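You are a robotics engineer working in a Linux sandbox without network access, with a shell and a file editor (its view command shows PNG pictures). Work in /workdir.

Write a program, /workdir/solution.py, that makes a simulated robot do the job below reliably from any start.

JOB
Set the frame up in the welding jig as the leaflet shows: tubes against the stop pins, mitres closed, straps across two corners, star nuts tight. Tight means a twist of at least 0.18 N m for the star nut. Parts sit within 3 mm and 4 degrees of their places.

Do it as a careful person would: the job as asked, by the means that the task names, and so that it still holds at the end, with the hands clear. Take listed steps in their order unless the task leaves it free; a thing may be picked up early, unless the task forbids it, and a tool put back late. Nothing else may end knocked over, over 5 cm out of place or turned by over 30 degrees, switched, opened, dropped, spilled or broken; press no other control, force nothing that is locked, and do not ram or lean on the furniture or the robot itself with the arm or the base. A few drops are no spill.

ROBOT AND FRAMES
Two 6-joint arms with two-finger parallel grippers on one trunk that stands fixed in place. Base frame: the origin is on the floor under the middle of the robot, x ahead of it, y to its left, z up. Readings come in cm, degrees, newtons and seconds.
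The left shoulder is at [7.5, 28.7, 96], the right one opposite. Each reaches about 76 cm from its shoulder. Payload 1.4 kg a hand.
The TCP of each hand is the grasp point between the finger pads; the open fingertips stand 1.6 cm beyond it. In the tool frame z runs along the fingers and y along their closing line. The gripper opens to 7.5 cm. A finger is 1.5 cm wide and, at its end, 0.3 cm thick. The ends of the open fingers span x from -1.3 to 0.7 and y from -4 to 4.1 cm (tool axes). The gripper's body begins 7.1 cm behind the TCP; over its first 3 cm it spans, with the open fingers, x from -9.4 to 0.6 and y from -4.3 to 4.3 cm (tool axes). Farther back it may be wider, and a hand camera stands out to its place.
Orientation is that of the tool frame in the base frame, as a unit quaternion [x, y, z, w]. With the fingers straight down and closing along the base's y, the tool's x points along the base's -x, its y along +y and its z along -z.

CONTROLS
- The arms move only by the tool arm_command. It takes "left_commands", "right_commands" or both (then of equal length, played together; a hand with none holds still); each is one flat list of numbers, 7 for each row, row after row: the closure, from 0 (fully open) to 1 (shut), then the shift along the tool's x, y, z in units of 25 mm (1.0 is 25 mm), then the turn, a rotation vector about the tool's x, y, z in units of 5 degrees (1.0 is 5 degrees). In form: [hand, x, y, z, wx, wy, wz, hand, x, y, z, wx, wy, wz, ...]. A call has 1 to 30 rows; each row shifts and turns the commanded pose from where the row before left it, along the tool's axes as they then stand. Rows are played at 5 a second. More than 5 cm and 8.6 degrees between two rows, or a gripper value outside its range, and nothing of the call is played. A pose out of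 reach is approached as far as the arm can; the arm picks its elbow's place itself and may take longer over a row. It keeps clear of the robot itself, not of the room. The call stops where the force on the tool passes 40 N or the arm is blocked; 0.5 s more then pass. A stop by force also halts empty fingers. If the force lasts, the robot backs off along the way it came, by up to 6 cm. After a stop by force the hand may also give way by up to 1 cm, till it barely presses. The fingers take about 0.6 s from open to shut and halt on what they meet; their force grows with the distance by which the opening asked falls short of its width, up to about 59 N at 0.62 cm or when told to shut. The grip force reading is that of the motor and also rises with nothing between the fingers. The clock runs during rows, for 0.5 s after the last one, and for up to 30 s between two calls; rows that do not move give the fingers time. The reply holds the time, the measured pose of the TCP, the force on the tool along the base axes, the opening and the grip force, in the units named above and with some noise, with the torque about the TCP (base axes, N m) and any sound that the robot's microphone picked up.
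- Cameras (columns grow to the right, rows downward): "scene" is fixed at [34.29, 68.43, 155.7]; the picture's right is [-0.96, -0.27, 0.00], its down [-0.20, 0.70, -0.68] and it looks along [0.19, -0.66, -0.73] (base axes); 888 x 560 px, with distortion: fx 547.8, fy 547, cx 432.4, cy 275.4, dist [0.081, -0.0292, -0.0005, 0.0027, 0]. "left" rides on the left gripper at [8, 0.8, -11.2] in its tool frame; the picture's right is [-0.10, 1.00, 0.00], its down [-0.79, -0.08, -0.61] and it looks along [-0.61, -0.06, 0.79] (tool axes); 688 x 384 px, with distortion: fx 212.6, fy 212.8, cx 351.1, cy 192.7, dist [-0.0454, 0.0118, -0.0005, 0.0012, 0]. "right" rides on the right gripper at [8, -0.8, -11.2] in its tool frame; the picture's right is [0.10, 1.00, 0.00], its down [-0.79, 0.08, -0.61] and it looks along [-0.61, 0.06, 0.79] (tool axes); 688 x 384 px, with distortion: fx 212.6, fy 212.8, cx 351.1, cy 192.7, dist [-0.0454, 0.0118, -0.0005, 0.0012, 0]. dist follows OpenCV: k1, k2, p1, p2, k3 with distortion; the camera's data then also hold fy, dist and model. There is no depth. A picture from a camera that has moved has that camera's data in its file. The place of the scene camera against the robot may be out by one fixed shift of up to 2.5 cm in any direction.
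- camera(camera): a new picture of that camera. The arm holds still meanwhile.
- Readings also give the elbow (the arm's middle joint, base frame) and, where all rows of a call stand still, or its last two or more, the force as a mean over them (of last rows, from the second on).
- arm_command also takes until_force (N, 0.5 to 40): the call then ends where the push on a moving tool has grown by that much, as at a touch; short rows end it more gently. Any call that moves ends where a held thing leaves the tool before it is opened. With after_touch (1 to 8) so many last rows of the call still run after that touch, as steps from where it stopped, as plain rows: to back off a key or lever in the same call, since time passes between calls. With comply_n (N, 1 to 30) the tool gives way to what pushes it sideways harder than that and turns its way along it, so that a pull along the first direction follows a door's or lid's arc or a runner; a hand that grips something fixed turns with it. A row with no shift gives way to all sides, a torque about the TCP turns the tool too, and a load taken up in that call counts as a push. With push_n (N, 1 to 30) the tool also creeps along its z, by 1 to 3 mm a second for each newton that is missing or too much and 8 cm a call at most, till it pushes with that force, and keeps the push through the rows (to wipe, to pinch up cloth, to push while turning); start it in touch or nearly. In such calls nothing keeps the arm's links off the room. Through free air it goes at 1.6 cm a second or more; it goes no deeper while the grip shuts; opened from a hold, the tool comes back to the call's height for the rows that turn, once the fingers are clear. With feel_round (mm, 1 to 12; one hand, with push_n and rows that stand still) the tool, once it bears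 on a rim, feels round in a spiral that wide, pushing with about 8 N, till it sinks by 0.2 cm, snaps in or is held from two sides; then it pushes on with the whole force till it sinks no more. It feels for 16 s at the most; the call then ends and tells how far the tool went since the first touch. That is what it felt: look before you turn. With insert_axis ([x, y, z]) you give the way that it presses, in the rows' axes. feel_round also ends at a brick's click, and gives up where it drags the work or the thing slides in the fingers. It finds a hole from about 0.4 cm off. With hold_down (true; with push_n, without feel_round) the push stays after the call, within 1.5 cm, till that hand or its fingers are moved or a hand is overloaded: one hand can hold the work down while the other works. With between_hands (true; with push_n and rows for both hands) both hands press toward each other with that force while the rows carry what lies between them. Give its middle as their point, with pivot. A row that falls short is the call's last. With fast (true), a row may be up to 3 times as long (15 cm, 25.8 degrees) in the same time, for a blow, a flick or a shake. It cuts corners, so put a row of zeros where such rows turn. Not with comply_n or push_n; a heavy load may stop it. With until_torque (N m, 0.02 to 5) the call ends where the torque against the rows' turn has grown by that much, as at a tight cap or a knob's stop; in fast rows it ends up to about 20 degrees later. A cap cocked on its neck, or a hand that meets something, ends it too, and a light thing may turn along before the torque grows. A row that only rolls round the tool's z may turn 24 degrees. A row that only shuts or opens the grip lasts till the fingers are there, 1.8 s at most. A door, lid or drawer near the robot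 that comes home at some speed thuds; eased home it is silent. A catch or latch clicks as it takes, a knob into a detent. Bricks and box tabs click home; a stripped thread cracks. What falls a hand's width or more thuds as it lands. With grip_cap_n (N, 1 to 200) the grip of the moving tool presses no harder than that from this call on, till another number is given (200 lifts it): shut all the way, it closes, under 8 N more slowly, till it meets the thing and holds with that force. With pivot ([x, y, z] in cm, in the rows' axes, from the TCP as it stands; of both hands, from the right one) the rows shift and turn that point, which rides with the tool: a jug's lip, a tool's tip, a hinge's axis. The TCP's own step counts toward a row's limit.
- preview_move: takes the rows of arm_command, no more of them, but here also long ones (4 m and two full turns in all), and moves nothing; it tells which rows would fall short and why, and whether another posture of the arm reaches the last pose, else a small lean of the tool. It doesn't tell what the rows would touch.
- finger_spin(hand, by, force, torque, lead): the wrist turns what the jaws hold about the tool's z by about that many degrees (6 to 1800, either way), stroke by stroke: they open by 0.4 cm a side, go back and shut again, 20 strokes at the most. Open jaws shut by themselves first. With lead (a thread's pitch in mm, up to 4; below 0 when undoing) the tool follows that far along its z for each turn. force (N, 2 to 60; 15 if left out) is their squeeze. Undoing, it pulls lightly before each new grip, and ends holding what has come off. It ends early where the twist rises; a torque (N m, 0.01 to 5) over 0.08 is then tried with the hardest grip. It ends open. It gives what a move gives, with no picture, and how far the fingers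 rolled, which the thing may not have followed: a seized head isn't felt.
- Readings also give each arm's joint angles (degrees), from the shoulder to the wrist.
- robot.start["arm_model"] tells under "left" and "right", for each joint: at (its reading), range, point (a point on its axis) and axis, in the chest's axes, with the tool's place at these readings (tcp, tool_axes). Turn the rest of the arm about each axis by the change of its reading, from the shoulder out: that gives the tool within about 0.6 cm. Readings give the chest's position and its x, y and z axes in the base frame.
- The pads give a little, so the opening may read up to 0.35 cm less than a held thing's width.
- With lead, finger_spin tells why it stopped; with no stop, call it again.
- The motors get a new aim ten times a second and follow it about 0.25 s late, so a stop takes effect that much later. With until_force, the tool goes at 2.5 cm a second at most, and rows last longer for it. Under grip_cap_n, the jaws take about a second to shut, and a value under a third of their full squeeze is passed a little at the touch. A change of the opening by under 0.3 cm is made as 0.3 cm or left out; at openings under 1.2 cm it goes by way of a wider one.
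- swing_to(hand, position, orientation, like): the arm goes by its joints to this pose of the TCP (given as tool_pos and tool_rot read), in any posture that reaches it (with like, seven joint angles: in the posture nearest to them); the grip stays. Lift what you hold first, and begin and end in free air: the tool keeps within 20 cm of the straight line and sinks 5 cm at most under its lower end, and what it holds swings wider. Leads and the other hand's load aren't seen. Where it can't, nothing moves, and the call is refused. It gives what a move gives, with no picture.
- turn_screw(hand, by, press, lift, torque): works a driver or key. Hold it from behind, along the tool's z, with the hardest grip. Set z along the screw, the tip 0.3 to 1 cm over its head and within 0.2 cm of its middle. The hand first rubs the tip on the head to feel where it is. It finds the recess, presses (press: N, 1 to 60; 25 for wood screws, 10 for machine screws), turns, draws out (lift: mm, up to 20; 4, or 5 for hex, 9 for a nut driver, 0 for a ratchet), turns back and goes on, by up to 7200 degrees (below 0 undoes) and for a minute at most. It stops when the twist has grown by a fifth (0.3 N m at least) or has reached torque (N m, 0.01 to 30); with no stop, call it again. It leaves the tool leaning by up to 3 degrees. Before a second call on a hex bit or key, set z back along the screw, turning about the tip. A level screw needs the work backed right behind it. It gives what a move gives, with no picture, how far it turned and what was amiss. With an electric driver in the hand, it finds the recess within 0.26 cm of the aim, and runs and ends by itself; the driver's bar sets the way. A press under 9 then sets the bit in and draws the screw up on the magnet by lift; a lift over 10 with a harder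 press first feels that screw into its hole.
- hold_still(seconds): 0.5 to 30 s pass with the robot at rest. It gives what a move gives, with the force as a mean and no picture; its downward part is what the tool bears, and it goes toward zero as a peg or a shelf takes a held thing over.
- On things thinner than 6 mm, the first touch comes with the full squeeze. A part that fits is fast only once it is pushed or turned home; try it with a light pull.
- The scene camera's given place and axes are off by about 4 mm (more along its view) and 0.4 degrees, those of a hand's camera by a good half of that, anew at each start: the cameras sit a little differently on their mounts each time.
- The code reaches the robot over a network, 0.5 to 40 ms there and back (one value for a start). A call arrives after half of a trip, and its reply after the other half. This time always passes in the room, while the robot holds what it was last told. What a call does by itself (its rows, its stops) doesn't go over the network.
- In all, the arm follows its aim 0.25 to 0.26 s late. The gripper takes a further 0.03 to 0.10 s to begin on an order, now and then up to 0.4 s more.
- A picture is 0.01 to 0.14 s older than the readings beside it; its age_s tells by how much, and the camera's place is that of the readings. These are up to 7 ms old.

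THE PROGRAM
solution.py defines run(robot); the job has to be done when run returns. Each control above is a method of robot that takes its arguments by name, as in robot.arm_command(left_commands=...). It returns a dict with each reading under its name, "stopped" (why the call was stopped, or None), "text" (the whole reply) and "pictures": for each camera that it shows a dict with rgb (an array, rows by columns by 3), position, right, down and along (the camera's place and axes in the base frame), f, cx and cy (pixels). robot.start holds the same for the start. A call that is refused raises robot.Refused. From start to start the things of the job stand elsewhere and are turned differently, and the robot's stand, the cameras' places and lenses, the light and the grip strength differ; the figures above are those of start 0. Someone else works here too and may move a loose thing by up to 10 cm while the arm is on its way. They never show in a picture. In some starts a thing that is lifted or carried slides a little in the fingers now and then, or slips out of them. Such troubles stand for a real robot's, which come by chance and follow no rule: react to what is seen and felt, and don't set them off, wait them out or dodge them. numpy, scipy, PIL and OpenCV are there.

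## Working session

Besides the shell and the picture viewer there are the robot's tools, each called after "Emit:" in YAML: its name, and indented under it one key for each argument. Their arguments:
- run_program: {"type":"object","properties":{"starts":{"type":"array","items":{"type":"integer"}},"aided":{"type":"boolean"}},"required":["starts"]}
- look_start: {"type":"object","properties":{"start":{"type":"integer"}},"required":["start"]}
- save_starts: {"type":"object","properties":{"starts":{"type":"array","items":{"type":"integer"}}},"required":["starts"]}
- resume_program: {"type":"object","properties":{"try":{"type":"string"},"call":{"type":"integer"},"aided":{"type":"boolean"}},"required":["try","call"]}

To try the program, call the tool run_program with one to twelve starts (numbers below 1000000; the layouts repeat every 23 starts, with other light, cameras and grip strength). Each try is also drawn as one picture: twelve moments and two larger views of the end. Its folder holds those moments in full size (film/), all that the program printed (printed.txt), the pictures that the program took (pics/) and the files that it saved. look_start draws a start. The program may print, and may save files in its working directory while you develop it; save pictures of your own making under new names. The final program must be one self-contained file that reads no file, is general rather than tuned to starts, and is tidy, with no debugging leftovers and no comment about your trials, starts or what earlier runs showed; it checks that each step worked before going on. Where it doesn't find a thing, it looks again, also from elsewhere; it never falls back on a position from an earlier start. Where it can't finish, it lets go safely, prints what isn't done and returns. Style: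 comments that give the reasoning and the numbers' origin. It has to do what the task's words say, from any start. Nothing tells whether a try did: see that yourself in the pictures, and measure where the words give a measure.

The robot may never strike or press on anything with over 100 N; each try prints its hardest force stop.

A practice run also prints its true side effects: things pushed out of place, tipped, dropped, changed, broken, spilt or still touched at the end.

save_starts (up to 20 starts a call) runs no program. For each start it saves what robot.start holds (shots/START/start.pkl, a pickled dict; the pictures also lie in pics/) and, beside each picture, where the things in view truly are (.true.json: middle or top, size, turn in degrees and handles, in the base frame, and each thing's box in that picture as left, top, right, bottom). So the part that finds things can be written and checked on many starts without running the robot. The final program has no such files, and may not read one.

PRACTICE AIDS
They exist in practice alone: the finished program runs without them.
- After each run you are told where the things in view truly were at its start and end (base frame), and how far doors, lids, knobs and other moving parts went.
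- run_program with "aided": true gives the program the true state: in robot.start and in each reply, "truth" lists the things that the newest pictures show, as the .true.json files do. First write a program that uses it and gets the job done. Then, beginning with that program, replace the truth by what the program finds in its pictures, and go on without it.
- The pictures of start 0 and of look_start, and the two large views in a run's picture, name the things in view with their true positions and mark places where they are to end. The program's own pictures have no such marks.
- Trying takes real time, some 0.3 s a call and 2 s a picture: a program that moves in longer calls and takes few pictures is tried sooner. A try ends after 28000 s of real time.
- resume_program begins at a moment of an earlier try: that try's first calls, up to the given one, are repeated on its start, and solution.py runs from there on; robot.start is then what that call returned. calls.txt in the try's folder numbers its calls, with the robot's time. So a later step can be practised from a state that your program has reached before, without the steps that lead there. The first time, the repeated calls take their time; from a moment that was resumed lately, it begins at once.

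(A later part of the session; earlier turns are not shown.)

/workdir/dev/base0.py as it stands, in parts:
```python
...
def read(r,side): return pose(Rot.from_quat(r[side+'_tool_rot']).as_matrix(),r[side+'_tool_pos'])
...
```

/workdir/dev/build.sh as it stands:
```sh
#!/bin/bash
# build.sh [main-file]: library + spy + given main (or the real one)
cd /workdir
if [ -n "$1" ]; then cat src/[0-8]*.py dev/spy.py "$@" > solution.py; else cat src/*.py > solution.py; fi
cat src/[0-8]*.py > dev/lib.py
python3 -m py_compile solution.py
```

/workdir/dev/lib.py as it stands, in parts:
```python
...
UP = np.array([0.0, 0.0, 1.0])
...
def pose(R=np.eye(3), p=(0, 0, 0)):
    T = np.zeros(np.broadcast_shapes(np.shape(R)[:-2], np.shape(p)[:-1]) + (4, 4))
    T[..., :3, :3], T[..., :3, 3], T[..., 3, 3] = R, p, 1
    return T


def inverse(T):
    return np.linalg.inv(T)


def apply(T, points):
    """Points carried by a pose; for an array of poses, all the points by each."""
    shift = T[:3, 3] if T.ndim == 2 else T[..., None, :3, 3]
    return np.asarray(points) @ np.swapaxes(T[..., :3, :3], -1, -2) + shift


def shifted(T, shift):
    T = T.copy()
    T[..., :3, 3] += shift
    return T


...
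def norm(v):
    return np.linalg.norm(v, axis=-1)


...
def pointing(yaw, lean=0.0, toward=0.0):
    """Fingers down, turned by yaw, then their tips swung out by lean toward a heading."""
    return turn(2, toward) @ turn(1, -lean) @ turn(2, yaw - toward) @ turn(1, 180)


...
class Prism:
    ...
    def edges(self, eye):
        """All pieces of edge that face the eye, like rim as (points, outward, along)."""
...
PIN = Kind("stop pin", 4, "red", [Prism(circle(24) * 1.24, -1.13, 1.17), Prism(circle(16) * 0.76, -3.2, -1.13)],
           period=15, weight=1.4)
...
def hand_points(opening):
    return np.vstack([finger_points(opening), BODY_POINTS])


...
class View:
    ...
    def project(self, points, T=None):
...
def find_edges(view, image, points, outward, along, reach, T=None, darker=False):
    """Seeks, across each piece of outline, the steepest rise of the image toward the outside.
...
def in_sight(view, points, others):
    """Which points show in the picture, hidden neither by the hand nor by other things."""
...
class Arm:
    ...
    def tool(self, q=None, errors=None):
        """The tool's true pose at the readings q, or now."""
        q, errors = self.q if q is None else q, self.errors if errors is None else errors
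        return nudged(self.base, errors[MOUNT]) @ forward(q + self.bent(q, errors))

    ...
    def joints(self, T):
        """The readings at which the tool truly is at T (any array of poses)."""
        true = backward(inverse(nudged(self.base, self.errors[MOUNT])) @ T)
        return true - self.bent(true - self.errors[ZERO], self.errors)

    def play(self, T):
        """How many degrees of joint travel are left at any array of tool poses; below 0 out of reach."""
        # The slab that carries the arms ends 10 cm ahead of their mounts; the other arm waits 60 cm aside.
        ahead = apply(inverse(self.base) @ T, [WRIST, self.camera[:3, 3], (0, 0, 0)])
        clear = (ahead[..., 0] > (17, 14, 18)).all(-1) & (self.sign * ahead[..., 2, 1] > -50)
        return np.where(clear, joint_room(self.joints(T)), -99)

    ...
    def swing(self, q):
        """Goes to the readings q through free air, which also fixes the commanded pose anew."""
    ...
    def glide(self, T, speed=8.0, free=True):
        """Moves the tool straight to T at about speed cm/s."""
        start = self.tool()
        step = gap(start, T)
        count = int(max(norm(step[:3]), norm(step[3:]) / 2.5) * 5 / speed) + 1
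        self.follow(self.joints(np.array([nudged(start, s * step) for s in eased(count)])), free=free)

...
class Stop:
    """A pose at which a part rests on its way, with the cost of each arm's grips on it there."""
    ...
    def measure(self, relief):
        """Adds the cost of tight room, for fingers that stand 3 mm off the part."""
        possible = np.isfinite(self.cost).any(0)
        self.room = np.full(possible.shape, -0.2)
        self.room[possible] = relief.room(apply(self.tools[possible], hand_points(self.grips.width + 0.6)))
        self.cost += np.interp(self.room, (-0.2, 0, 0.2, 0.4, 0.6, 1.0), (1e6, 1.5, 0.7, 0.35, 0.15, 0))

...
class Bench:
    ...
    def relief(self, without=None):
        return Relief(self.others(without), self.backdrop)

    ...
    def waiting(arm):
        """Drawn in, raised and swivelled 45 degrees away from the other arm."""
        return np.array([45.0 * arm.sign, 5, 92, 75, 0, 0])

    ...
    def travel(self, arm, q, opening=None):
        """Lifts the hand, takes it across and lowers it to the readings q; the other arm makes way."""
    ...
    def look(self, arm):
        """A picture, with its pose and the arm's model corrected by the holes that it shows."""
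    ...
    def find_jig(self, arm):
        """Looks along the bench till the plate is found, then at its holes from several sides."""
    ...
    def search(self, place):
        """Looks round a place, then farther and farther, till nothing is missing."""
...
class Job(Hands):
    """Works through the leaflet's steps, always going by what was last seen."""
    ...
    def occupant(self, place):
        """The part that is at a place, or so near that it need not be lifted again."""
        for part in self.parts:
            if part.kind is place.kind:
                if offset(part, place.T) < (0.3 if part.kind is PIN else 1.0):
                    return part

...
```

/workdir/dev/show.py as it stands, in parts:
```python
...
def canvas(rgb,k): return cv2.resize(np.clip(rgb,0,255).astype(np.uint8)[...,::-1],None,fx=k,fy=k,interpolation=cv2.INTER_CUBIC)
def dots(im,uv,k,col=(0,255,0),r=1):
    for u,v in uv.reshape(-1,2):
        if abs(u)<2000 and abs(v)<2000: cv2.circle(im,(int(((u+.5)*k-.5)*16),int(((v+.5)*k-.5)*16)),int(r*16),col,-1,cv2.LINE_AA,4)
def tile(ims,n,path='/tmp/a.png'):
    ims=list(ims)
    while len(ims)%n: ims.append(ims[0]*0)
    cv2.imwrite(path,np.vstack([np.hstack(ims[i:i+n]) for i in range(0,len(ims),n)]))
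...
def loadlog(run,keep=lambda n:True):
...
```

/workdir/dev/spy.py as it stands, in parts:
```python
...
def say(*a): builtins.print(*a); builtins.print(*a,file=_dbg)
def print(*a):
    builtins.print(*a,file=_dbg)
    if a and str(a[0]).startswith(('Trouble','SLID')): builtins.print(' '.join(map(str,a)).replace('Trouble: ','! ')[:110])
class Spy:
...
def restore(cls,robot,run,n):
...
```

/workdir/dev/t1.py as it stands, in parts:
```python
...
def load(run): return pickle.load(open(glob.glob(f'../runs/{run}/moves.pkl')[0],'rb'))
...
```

View /tmp/a.png

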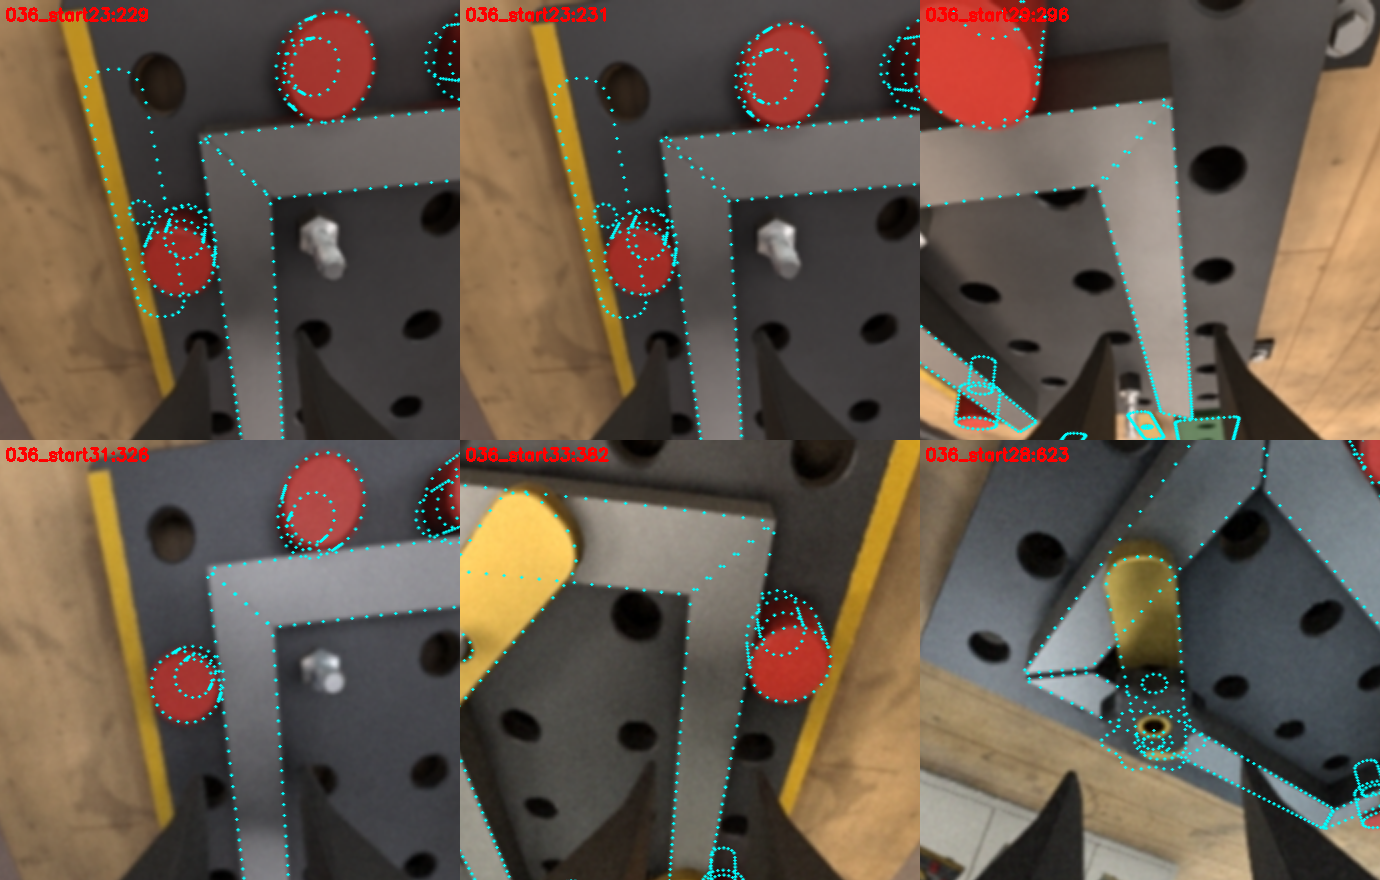

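```bash
cd /workdir; for s in 24 27 28 29 30 31 33 36; do echo == $s; awk '/^LEG/{leg=$2" "$5" "$6" "$7" "$8" "$9} /inspect/{ins=$0} /^SLID/{getline t; gsub(/ +/," ",ins); gsub(/ +/," ",t); sub(/ inspect \[[^]]*\]/,"",ins); print leg"|"ins"|"t}' runs/036_start$s/dbg.txt | sed 's/true-belief//' | cut -c1-200; done
```

```text
== 24
[159 L stop pin p-45 t0| 0.48 0.32 25 2.39 loose [-0.07 -0. 0.31 -0.04 7.4 0.01] 0.74 0.5|  [-0.02 0.19 0.17] tilt 90 vs 83
[159 L stop pin p-45 t0| 0.62 0.37 27 2.39 loose [-0.34 -0.01 0.53 -0.02 -3.93 -0.04] 0.72 0.53|  [0.15 0.25 0.83] tilt 7 vs 4
[300 L long tube p0 t18| 0.23 0.27 53 1.98 loose [ 0.66 -0.12 -0.78 -0.32 -0.23 -0.49] 0.49 0.36|  [ 0.25 -0.68 -0.74] tilt 20 vs 0 yaw -0.2
== 27
[56 R stop pin p30 t0| 0.48 0.45 44 2.41 loose [ 0.04 0. -0.31 -0.07 -5.5 0.04] 0.64 0.68|  [ 0.12 -0.01 -0.1 ] tilt 1 vs 5
[133 L stop pin p-40 t0| 0.61 0.54 28 2.35 loose [-0.06 0. 0.17 0. 3.39 0.01] 0.84 0.8|  [-0.25 0.1 0.15] tilt 90 vs 87
[133 L stop pin p-40 t0| 0.64 0.39 25 2.35 loose [-0.24 -0.01 0.6 -0.01 1.08 -0.01] 0.93 0.89|  [0.06 0.31 0.59] tilt 3 vs 1
== 28
[161 R stop pin p35 t0| 0.45 0.51 45 2.41 loose [-0.11 0.03 -0.08 -0.2 -3.83 0.11] 0.62 0.65|  [-0.01 -0.12 0.01] tilt 1 vs 3
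== 29
[153 L stop pin p-45 t0| 0.55 0.47 26 2.39 loose [-0.01 -0.01 0.34 -0.01 8.71 -0.02] 0.86 0.71|  [-0.02 0.38 0.27] tilt 90 vs 82
[153 L stop pin p-45 t0| 0.58 0.25 25 2.39 loose [-0.23 -0.03 0.48 0.01 -1.25 0.01] 0.78 0.66|  [-0.1 0.35 0.82] tilt 8 vs 1
[192 L stop pin p55 t0| 0.62 0.57 39 2.39 loose [-0.08 -0.01 -0.22 0.08 -7.95 -0.09] 0.77 0.76|  [ 0.07 -0.02 -0.03] tilt 90 vs 82
== 30
[39 R stop pin p30 t0| 0.47 0.48 44 2.41 loose [ 0.07 -0.01 -0.21 0.12 -3.75 -0.07] 0.63 0.71|  [0.07 0.03 0.04] tilt 1 vs 3
[208 L stop pin p-45 t0| 0.53 0.48 27 2.41 loose [-0.01 -0.01 0.34 -0.01 9.63 -0.02] 0.88 0.78|  [0.21 0.03 0.41] tilt 90 vs 80
[208 L stop pin p-45 t0| 0.57 0.33 25 2.41 loose [-0.21 -0.03 0.65 -0.06 4.19 -0.04] 0.77 0.74|  [-0.19 0.6 0.85] tilt 9 vs 5
== 31
[153 L stop pin p-45 t0| 0.55 0.53 20 2.42 loose [-0.08 -0.01 0.18 0. 7.3 -0.02] 0.88 0.65|  [0.16 0.07 0.29] tilt 90 vs 83
[153 L stop pin p-45 t0| 0.75 0.56 32 2.42 loose [-0.28 -0.01 0.63 -0.02 1.37 -0.02] 0.93 0.87|  [0.08 0.48 0.84] tilt 7 vs 1
[188 R stop pin p55 t0| 0.56 0.35 41 2.42 loose [ 0.01 -0. -0.13 0.02 -7.8 -0. ] 0.67 0.75|  [ 0.07 0.03 -0.04] tilt 90 vs 83
[223 L stop pin p-90 t0| 0.6 0.57 41 2.38 loose [ 0.09 0.01 -0.1 -0.01 2.86 -0.16] 0.75 0.62|  [ 0.13 -0.03 -0.01] tilt 90 vs 87
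[241 L stop pin p50 t0| 0.44 0.4 45 2.42 loose [ 0.01 -0.03 -0.02 0.18 -3.8 -0.21] 0.65 0.46|  [ 0.04 -0.01 0.08] tilt 90 vs 86
== 33
[60 R stop pin p30 t0| 0.4 0.45 44 2.4 loose [ 0.25 -0. -0.52 0.08 -3.91 -0.04] 0.56 0.61|  [ 0.07 0.46 -0.3 ] tilt 1 vs 4
== 36
[60 L stop pin p-45 t0| 0.52 0.4 21 2.36 loose [-0.06 -0. 0.08 -0. -0.73 0. ] 0.77 0.55|  [-0.27 -0.01 0.16] tilt 90 vs 91
[60 L stop pin p-45 t0| 0.52 0.49 23 2.36 loose [-0.01 0. 0.08 -0.03 -4.07 -0.02] 0.67 0.64|  [ 0.01 -0.03 0.31] tilt 1 vs 4
[266 L strap p0 t0 [-13.65| 0.5 0.45 40 2.17 loose [ 0.35 0. -0.27 0.01 0.67 0.13] 0.67 0.67|  [ 0.19 -0.24 -0.27] tilt 0 vs 1 yaw -0.3
```

```bash
cd /workdir; python3 - <<'E'
import re,glob,numpy as np
for f in sorted(glob.glob('runs/036*/dbg.txt'))+sorted(glob.glob('runs/035*/printed.txt')):
    L=open(f).read().split('\n'); leg=None; slid=False; out=[]
    for i,l in enumerate(L):
        if l.startswith('LEG'): leg=l; slid=False; k=0
        if l.startswith('SLID'): slid=True
        if 'left the tool' in l: out.append(f"   DROP {' '.join(leg.split()[1:2]+leg.split()[4:9])} k{k} {l[25:50]} prev: {L[i-1].split()[:3]}")
        m=re.search(r'true-belief \[(.*)\] tilt (\d+) vs (\d+)(?: yaw (\S+))?',l)
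        if m and leg:
            k+=1; d=np.array(m[1].split(),float)
            if not slid and ' t0' in leg and (abs(int(m[2])-int(m[3]))>=2 or np.linalg.norm(d)>0.36):
                ins=re.search(r'\] (\S+ \S+) \d+ \S+( loose.*)?',L[i-1])
                out.append(f"   {' '.join(leg.split()[1:2]+leg.split()[4:9])} k{k} {d} {m[2]} vs {m[3]} | {ins and ins[1]} {ins and ins[2] and ' '.join(ins[2].split())}")
    print(f[5:16]); print('\n'.join(out[:7])) if out else None
E
```

```text
036_start23
   [203 L long tube p0 t0 k2 [-0.03  0.04 -0.39] 4 vs 0 | 0.51 0.68 loose [-0.07 0. 0.06 0.01 3.11 0.02] 0.58 0.8
   DROP [406 R long tube p40 t0 k3 s stopped in row 3 (right prev: ['true-belief', '[-0.05', '0.35']
036_start24
   [91 R stop pin p-10 t0 k1 [-0.33  0.14 -0.16] 1 vs 0 | 0.6 0.52 loose [-0.09 -0. -0.1 0.01 0.12 0. ] 0.59 0.48
   [91 R stop pin p-10 t0 k2 [ 0.04  0.05 -0.02] 2 vs 0 | 0.67 0.6 loose [-0.08 -0. -0.1 0.04 -0.17 0.01] 0.68 0.61
036_start26
036_start27
036_start28
   DROP [103 R stop pin p25 t0 k1 s stopped in row 4 (right prev: ['true-belief', '[-0.09', '-0.05']
   [249 L long tube p20 t0 k1 [-0.33 -0.14 -0.15] 0 vs 0 | 0.9 0.67 loose [ 0.1 0. 0.1 0.03 -0.15 0.11] 0.89 0.68
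036_start29
036_start30
   [183 L stop pin p70 t0 k2 [ 0.21  0.   -0.05] 92 vs 90 | 0.4 0.48 loose [-0.5 0. 0.86 -0.02 -6.13 -0.01] 0.54 0.35
036_start31
036_start32
036_start33
036_start35
   [64 R stop pin p30 t0 k1 [-0.35 -0.05 -0.09] 0 vs 0 | 0.49 0.46 loose [ 0.11 0.01 -0.36 -0.05 -4.4 0.02] 0.58 0.61
   DROP [88 L stop pin p35 t0 k1  stopped in row 5 (left h prev: ['true-belief', '[-0.03', '0.08']
036_start36
035_start0/
   [98 R stop pin p40 t0 k1 [-0.05  0.1   0.03] 0 vs 2 | 0.49 0.43 None
   [98 R stop pin p40 t0 k2 [ 0.01 -0.01  0.02] 2 vs 0 | 0.43 0.43 None
035_start1/
   [54 R stop pin p25 t0 k1 [-0.17  0.11  0.17] 1 vs 3 | 0.47 0.46 None
   [54 R stop pin p25 t0 k2 [-0.09 -0.06  0.1 ] 3 vs 0 | 0.39 0.42 None
   [54 R stop pin p25 t0 k3 [0.03 0.01 0.08] 4 vs 0 | 0.44 0.39 None
035_start17
   [65 R stop pin p20 t0 k1 [ 0.09 -0.03 -0.03] 0 vs 2 | 0.51 0.45 None
   [65 R stop pin p20 t0 k2 [ 0.08  0.09 -0.04] 2 vs 0 | 0.46 0.45 None
   [135 L stop pin p45 t0 k2 [ 0.01  0.01 -0.06] 2 vs 0 | 0.49 0.6 None
035_start2/
035_start6/
   [41 R stop pin p30 t0 k1 [-0.38  0.04  0.15] 1 vs 1 | 0.5 0.51 None
   [151 R stop pin p105 t0 k2 [ 0.07  0.08 -0.05] 87 vs 90 | 0.65 0.63 None
   DROP [170 L stop pin p-40 t0 k1  stopped in row 30 (left  prev: ['true-belief', '[-0.11', '0.23']
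035_start8/
   [80 L stop pin p-45 t0 k1 [ 0.37  0.05 -0.08] 90 vs 90 | 0.53 0.52 None
   [191 R stop pin p90 t0 k1 [ 0.15 -0.11 -0.34] 87 vs 89 | 0.56 0.54 None
   [191 R stop pin p90 t0 k2 [ 0.05  0.24 -0.33] 87 vs 91 | 0.44 0.26 None
```

```bash
cd /workdir/dev; cat > s8.py <<'E'
from show import *
import sys
# in-hand zoom: as gripped (green), edges found coloured by weight
ims=[]
for a in sys.argv[1:]:
    run,n=a.split(':'); L=[v for v in loadlog(run,lambda k:int(n)<k<int(n)+22) if v.load]; v=L[0]; k=6
    c=v.project(apply(v.load.T,np.array([[0,0,-.8]])))[0].astype(int); x,y=c[0]-36,c[1]-42
    im=canvas(v.rgb,k); p=v.load; cam=inverse(p.T)@v.T
    pts,o,al=np.concatenate([pr.edges(cam[:3,3]) for pr in p.kind.prisms],1); seen=in_sight(v,apply(p.T,pts),[p])
    dots(im,v.project(pts[seen],cam),k,(0,255,0),2)
    f,nn,rise=find_edges(v,v.rgb,pts[seen],o[seen],al[seen],3,cam); dots(im,f[rise>3],k,(255,255,0),2)
    im=im[k*y:k*y+84*k,k*x:k*x+72*k].copy(); cv2.putText(im,f'{run} {v.n}',(5,20),0,.55,(0,0,255),2); ims.append(im)
tile(ims,3)
E
python3 s8.py 036_start24:159 036_start27:56 036_start29:192 036_start30:208 036_start33:60 036_start26:40
```

```text
(no output)
```

View /tmp/a.png

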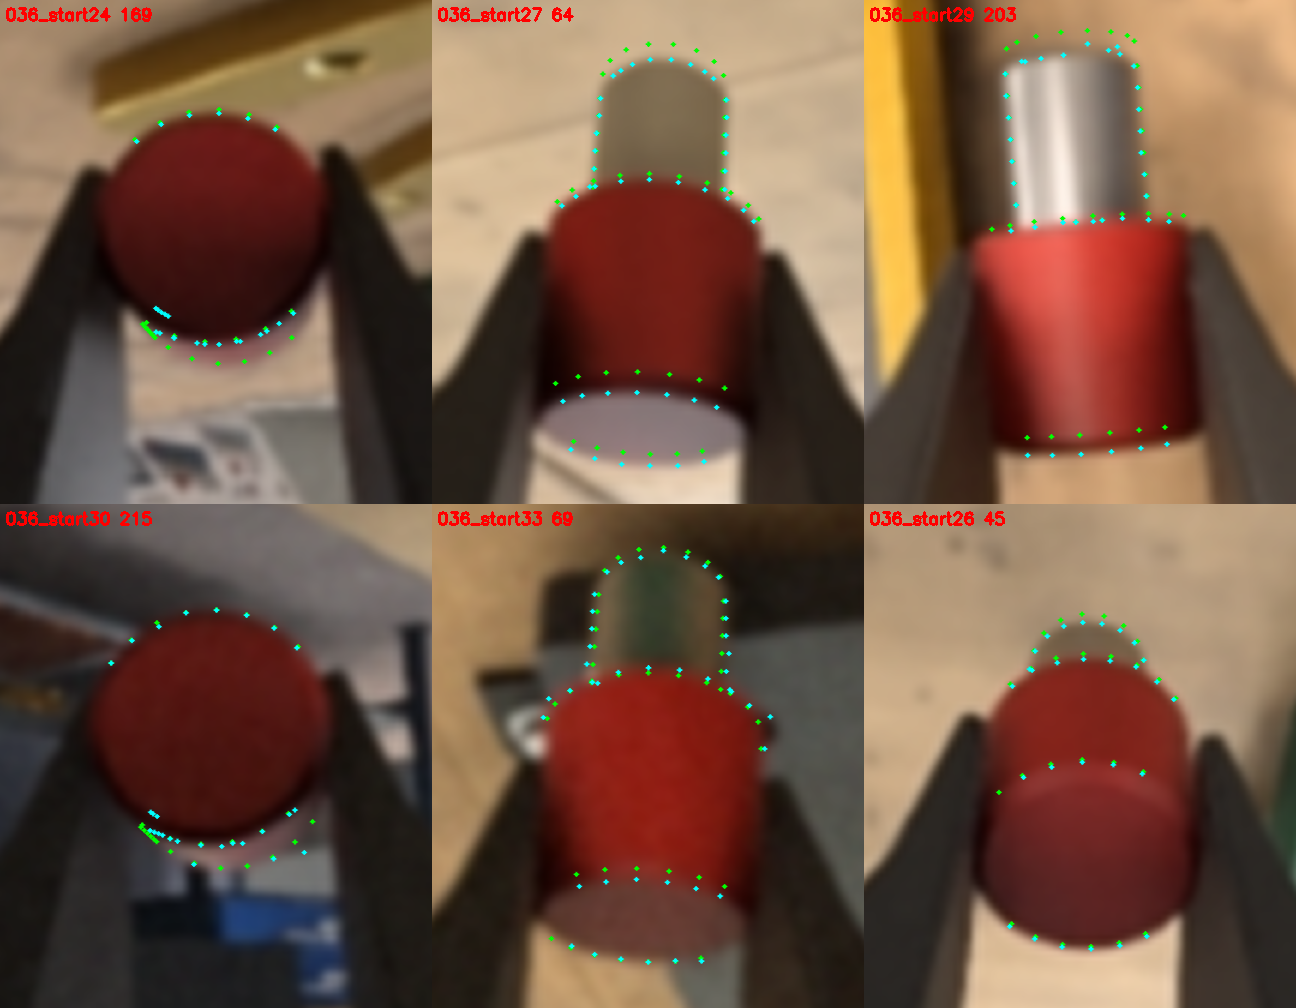

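```bash
cd /workdir/dev; cat > off.py <<'E'
from show import *
import glob,os
class Stub:
    Refused=Exception
    def __init__(s,start=None): s.start=start
os.chdir('/tmp'); exec(open('/workdir/dev/spy.py').read()); os.chdir('/workdir/dev'); exec(open('/workdir/dev/h.py').read())
print=builtins.print
def snaps(run): return sorted(int(f.split('snap')[1][:-4]) for f in glob.glob(f'/workdir/runs/{run}/snap*.pkl'))
def job(run,n=None):
    return restore(Job,Stub(),run,snaps(run)[-1] if n is None else n)
def relief_image(b,k=1):
    h=b.relief().heights[...,0]; return cv2.applyColorMap(np.clip(h*25,0,255).astype(np.uint8),cv2.COLORMAP_TURBO)[150:450,200:700][::-1,::-1]
E
cat > q1.py <<'E'
from off import *
ims=[]
for run in ('036_start26','036_start30','036_start35','036_start27'):
    b=job(run); ims.append(relief_image(b))
    for p in b.parts:
        if p.kind is PIN and p not in [b.occupant(x) for x in b.places]:
            s=Stop(b.arms,p,[]); n=np.isfinite(s.cost).sum((1,2)); s.measure(b.relief(p))
            ok=(s.cost<1e5); print(run,p.place,p.T[:3,2],'reachable',n,'with room',ok.sum((1,2)),[sorted(set((np.flatnonzero(o.any(1))*5-135).tolist())) for o in ok])
tile(ims,2)
E
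python3 q1.py
```

```text
036_start26 [21.49 -8.52  3.2 ] [ 0. -0.  1.] reachable [19 16] with room [0 0] [[], []]
036_start30 [ 19.54 -24.53   3.18] [-0.01 -0.01  1.  ] reachable [ 0 10] with room [0 0] [[], []]
036_start30 [-0.6   8.54  3.8 ] [ 0.39 -0.92  0.  ] reachable [54  0] with room [0 0] [[], []]
036_start35 [15.88 -5.19  1.24] [0.52 0.85 0.  ] reachable [0 1] with room [0 0] [[], []]
036_start27 [-2.89 11.84  3.8 ] [0. 0. 1.] reachable [330   0] with room [232   0] [[-45, -40, -35, -30, -25, -20, -15, -10, -5, 0, 5, 10, 15, 20, 25, 30, 35, 40, 45, 50, 55, 60], []]
```

View /tmp/a.png

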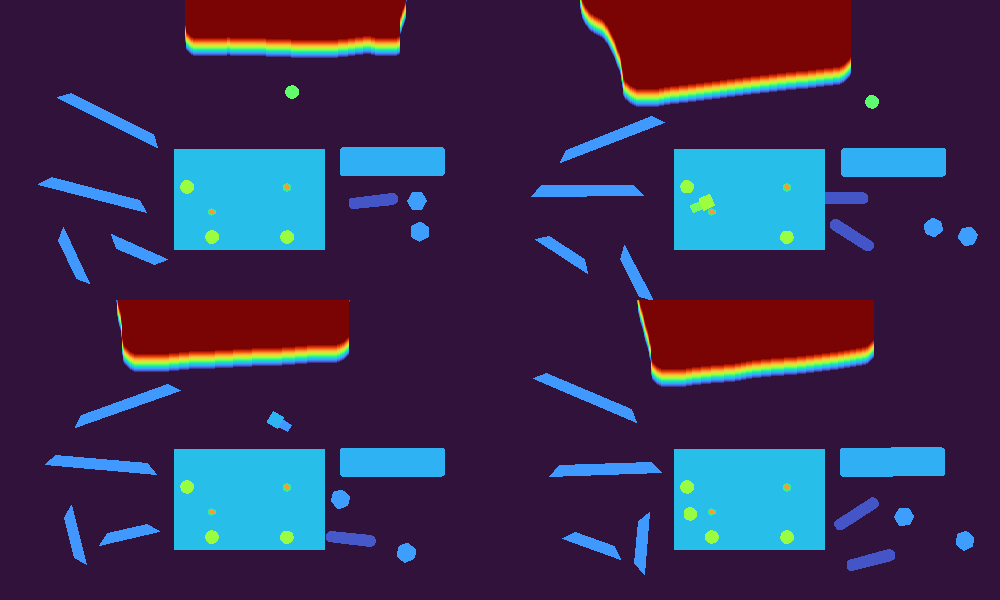

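```bash
cd /workdir; cat > dev/u1.py <<'E'
def run(robot):
    global CHAT
    CHAT=False
    b=Job(Spy(robot))
    for a in b.arms: a.swing(b.waiting(a))
    a=b.arms[1]; b.find_jig(a)
    F=a.base@inverse(a.mount)
    for p in (0,45,52,60,68,-35,-45,-55,-62):
        x=44+abs(p)*0.3; spot=apply(F,np.array([x,-36,74.])); spot[2]=0
        best=max((pose(pointing(y,abs(p),0),spot+6*UP) for y in (0,180)),key=lambda T:-np.sign(p or 1)*T[2,0]+1e-3*a.play(T))
        if a.play(best)<2:
            # try leaning askew
            c=[pose(pointing(y+t,abs(p),t),spot+6*UP) for y in (0,180) for t in range(-90,91,10)]
            c=[T for T in c if np.sign(p)*T[2,0]<0]; best=max(c,key=lambda T:min(a.play(T),a.play(shifted(T,8*UP))))
        pts=apply(best,hand_points(2.0)); model=6-pts[:,2].min()
        z=max(model,1.6)+1.2
        try:
            b.travel(a,a.joints(shifted(best,(z-6)*UP)),2.0); b.look(a); a.glide(shifted(best,(z-6)*UP)); out=[]
            for k in range(14):
                z-=0.4; a.glide(shifted(best,(z-6)*UP),4,free=False); T=a.tool()
                out.append((round(z,1),round(T[2,3],2),round(np.degrees(np.arctan2(-T[2,0],-T[2,2])),1),a.reply['right_contact_force'][2]))
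                if T[2,3]-z>0.7: break
            say(p,'model',round(model,2),str(out[-4:]).replace('np.float64',''))
            a.glide(shifted(a.tool(),3*UP))
        except Trouble as t: say(p,t)
E
dev/build.sh dev/h.py dev/u1.py
```

```text
(no output)
```

Emit:
run_program:
  starts: [7]
  aided: true

```text
start 7: the program ran to its end; ended at 162 s after 105 calls; force stops 0; side effects: none; picture: runs/037_start7/film.png
truly, at the start (base frame, cm): red stop pin middle [57.5, 3.8, 76.2], turned -141.0 degrees; red stop pin middle [70.5, -4.0, 76.2], turned -48.0 degrees; red stop pin middle [53.8, -9.5, 76.2], turned -91.0 degrees; red stop pin middle [51.9, -20.3, 76.2], turned -54.0 degrees; long mitred tube middle [63.3, 48.2, 75.0], turned -69.0 degrees; long mitred tube middle [52.7, 52.8, 75.0], turned -90.0 degrees; short mitred tube middle [40.4, 57.4, 75.0], turned -123.0 degrees; short mitred tube middle [35.8, 43.5, 75.0], turned 27.0 degrees; corner strap middle [43.9, 0.0, 74.5], turned 58.0 degrees; corner strap middle [51.3, 1.8, 74.5], turned -90.0 degrees; star nut middle [43.7, -23.2, 75.0], turned -139.0 degrees; star nut middle [45.4, -16.2, 75.0], turned -47.0 degrees; large gear wheel middle [52.5, -72.2, 74.8], turned -90.0 degrees
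truly, at the end (base frame, cm): red stop pin middle [57.5, 3.8, 76.2], turned -141.0 degrees; red stop pin middle [70.5, -4.0, 76.2], turned -48.0 degrees; red stop pin middle [53.8, -9.5, 76.2], turned -91.0 degrees; red stop pin middle [51.9, -20.3, 76.2], turned -54.0 degrees; long mitred tube middle [63.3, 48.2, 75.0], turned -69.0 degrees; long mitred tube middle [52.7, 52.8, 75.0], turned -90.0 degrees; short mitred tube middle [40.4, 57.4, 75.0], turned -123.0 degrees; short mitred tube middle [35.8, 43.5, 75.0], turned 27.0 degrees; corner strap middle [43.9, 0.0, 74.5], turned 58.0 degrees; corner strap middle [51.3, 1.8, 74.5], turned -90.0 degrees; star nut middle [43.7, -23.2, 75.0], turned -139.0 degrees; star nut middle [45.4, -16.2, 75.0], turned -47.0 degrees; stop pin holder middle [58.5, -8.2, 75.2], turned -90.0 degrees; long gear shaft middle [61.5, -72.8, 78.3], turned -90.0 degrees; large gear wheel middle [52.5, -72.2, 74.8], turned -90.0 degrees; short gear shaft middle [61.5, -78.0, 77.5], turned -90.0 degrees
0 model 1.6 [(1.6, (1.94), (0.6), -0.8), (1.2, (1.55), (0.2), 0.1), (0.8, (1.49), (0.2), 1.9), (0.4, (1.49), (0.2), 2.4)]
45 model 1.56 [(2.0, (2.08), (45.0), 0.5), (1.6, (1.56), (44.7), -0.7), (1.2, (1.53), (45.3), 1.0), (0.8, (1.5), (45.4), 3.0)]
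52 model 2.28 [((1.9), (1.99), (51.9), 1.5), ((1.5), (1.48), (52.0), 0.1), ((1.1), (1.48), (52.5), -0.6), ((0.7), (1.39), (52.6), 1.8)]
60 model 4.21 [((3.0), (3.36), (60.5), -0.8), ((2.6), (3.13), (60.6), -0.8), ((2.2), (2.86), (60.6), 0.4), ((1.8), (2.78), (60.4), 1.4)]
68 model 6.05 [((5.2), (5.46), (68.0), -0.1), ((4.8), (4.94), (68.0), -0.6), ((4.4), (4.94), (68.4), 0.9), ((4.0), (4.92), (68.5), 2.9)]
-35 model 1.56 [(2.0, (2.2), (-35.0), -0.1), (1.6, (1.63), (-35.2), 0.4), (1.2, (1.65), (-35.3), -0.3), (0.8, (1.61), (-35.6), 2.3)]
-45 model 2.62 [((3.0), (3.22), (-45.0), 0.2), ((2.6), (2.86), (-45.0), -0.3), ((2.2), (2.8), (-45.1), 0.6), ((1.8), (2.71), (-45.1), 2.7)]
-55 model 4.58 [((5.0), (5.3), (-54.9), -1.9), ((4.6), (4.94), (-55.1), 1.0), ((4.2), (4.48), (-55.1), 2.6), ((3.8), (4.48), (-55.2), 0.4)]
-62 model 5.87 [((5.9), (6.55), (-62.3), -0.4), ((5.5), (5.79), (-62.2), -0.3), ((5.1), (5.69), (-62.3), 0.1), ((4.7), (5.67), (-62.4), 2.4)]
```

```bash
cd /workdir; grep -A200 -m1 TIGHTEN runs/036_start36/dbg.txt | grep -v -E "^   turned" | cut -c1-150 | head -40; grep -A26 -m1 TIGHTEN runs/036_start36/dbg.txt | grep turned | cut -c1-100 | sed -n '1p;8p;12,22p'; grep -E "nut|resists|stroke" runs/036_start28/dbg.txt | grep -v -E "review|picked|sight|parts|found" | cut -c1-130 | head
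```

```text
TIGHTEN [378 631s cpu42]
   stroke left 168.0 0.0
   nut [-2.5   7.5   7.48] 0.86 0.6
    the left arm was stopped in row 27 (left hand): the torque grew by the amount asked; the commanded pose is now the measured one 161.88412419926829
   resists 3 0.19 [-0.02  0.01 -0.   -0.29 -0.2  -0.33]
   resists 5 0.28 [-0.03  0.    0.01 -0.16 -0.13 -0.92]
   resists 7 0.38 [ 0.    0.01  0.01 -0.22  0.03 -2.84]
    the left arm was stopped in row 3 (left hand): the torque grew by the amount asked; the commanded pose is now the measured one 1.6305509177422266 
   resists 3 0.21 [ 0.    0.01 -0.01  0.02  0.17 -0.4 ]
   resists 5 0.22 [-0.02  0.04 -0.02  0.02  0.09 -1.08]
   resists 7 0.35 [-0.03  0.04 -0.02 -0.   -0.06 -2.7 ]
    the left arm was stopped in row 3 (left hand): the torque grew by the amount asked; the commanded pose is now the measured one 1.1163388125694098 
   resists 3 0.2 [-0.01 -0.02 -0.01  0.04  0.15 -0.36]
   resists 5 0.27 [-0.02 -0.01 -0.02  0.03  0.05 -1.16]
   resists 7 0.38 [-0.01  0.03 -0.03  0.11 -0.05 -2.79]
    the left arm was stopped in row 3 (left hand): the torque grew by the amount asked; the commanded pose is now the measured one 0.982512889384509 0
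   resists 3 0.12 [ 0.01  0.08 -0.01  0.01  0.14 -0.44]
   resists 5 0.26 [-0.01  0.02 -0.02  0.09  0.13 -1.38]
   resists 7 0.33 [-0.01  0.04 -0.01  0.09  0.16 -2.98]
    the left arm was stopped in row 3 (left hand): the torque grew by the amount asked; the commanded pose is now the measured one 1.21415770392818 0
   resists 3 0.09 [ 0.05  0.03  0.    0.03  0.17 -0.38]
   resists 5 0.27 [-0.01  0.03 -0.03  0.1   0.14 -1.34]
   resists 7 0.33 [-0.02  0.07 -0.04  0.1  -0.01 -2.81]
    the left arm was stopped in row 3 (left hand): the torque grew by the amount asked; the commanded pose is now the measured one 0.22456480783131383
   resists 3 0.1 [ 0.01 -0.03 -0.01  0.04  0.2  -0.35]
   resists 5 0.32 [ 0.    0.02 -0.03  0.09  0.03 -1.63]
   resists 7 0.34 [-0.01  0.04 -0.04  0.   -0.06 -3.  ]
    the left arm was stopped in row 3 (left hand): the torque grew by the amount asked; the commanded pose is now the measured one 2.1836017373215384 
   resists 3 0.16 [ 0.03  0.06 -0.    0.21  0.24 -0.26]
   resists 5 0.32 [-0.01  0.07 -0.01  0.12  0.17 -1.13]
   resists 7 0.37 [-0.02  0.05 -0.03  0.12  0.03 -2.81]
Trouble: the nut does not get tight
RECOVER [483 899s cpu43]
   review stop pin [-7.54 -7.48  3.8 ] [ 0.04 -0.03  0.    0.   -0.   -0.  ] 0.63 41
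   review stop pin [-7.5   7.49  3.8 ] [ 0.01  0.01  0.    0.   -0.   -0.  ] 0.56 74
   review stop pin [ 2.57 12.52  3.8 ] [-0.   -0.01  0.    0.    0.   -0.  ] 0.76 82
   review stop pin [-2.49 12.45  3.8 ] [ 0.    0.07 -0.   -0.   -0.   -0.  ] 0.67 90
   review short tube [ 0.   10.26  3.6 ] [-0.03  0.02 -0.    0.    0.   -0.02] 0.77 79
   review long tube [-5.29 -0.08  3.61] [ 0.02 -0.06  0.   -0.    0.   -0.01] 0.77 136
   review long tube [5.32 0.14 3.6 ] [ 0.06 -0.11  0.    0.   -0.01 -0.03] 0.85 191
   turned [ 0.    0.12  0.19  0.08 -0.04  0.19] [0.01 0.1  0.03]
   turned [-0.01 -0.09  0.04 -0.18  0.04  0.54] [-0.07 -0.34  0.05]
   turned [-0.    0.08  0.05 -0.03 -0.03  0.49] [0.03 0.11 0.05]
   turned [ 0.    0.01  0.14 -0.22  0.03 -2.84] [-0.08 -0.53  0.38]
   turned [-0.03  0.04 -0.18 -0.   -0.06 -2.7 ] [0.01 0.32 0.35]
LEG [417 701s cpu49] R star nut p-15 t0 [ -1.83 -31.06   1.05] lean15 j10 r2.2 [ 2.5  -7.5   7.38] lean15 j10 r1.4 right star nut
LEG [436 737s cpu50] R star nut p35 t0 [ -0.03 -42.64   1.05] lean35 j23 r2.2 [-2.5   7.5   7.38] lean35 j9 r1.4 left star nut
   stroke left 168.0 0.0
   nut [-2.51  7.51  7.42] 0.8 0.65
   resists 3 0.24 [-0.01 -0.05  0.01 -0.45 -0.19 -0.63]
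   resists 5 0.3 [ 0.   -0.06 -0.   -0.42 -0.17 -1.88]
   resists 7 0.31 [ 0.   -0.05  0.   -0.43 -0.17 -3.72]
   resists 3 0.18 [ 0.02 -0.02 -0.01  0.06  0.05 -0.32]
   resists 5 0.28 [ 0.03 -0.02 -0.   -0.04 -0.01 -0.8 ]
   resists 7 0.36 [ 0.02  0.    0.01 -0.04 -0.06 -2.09]
```

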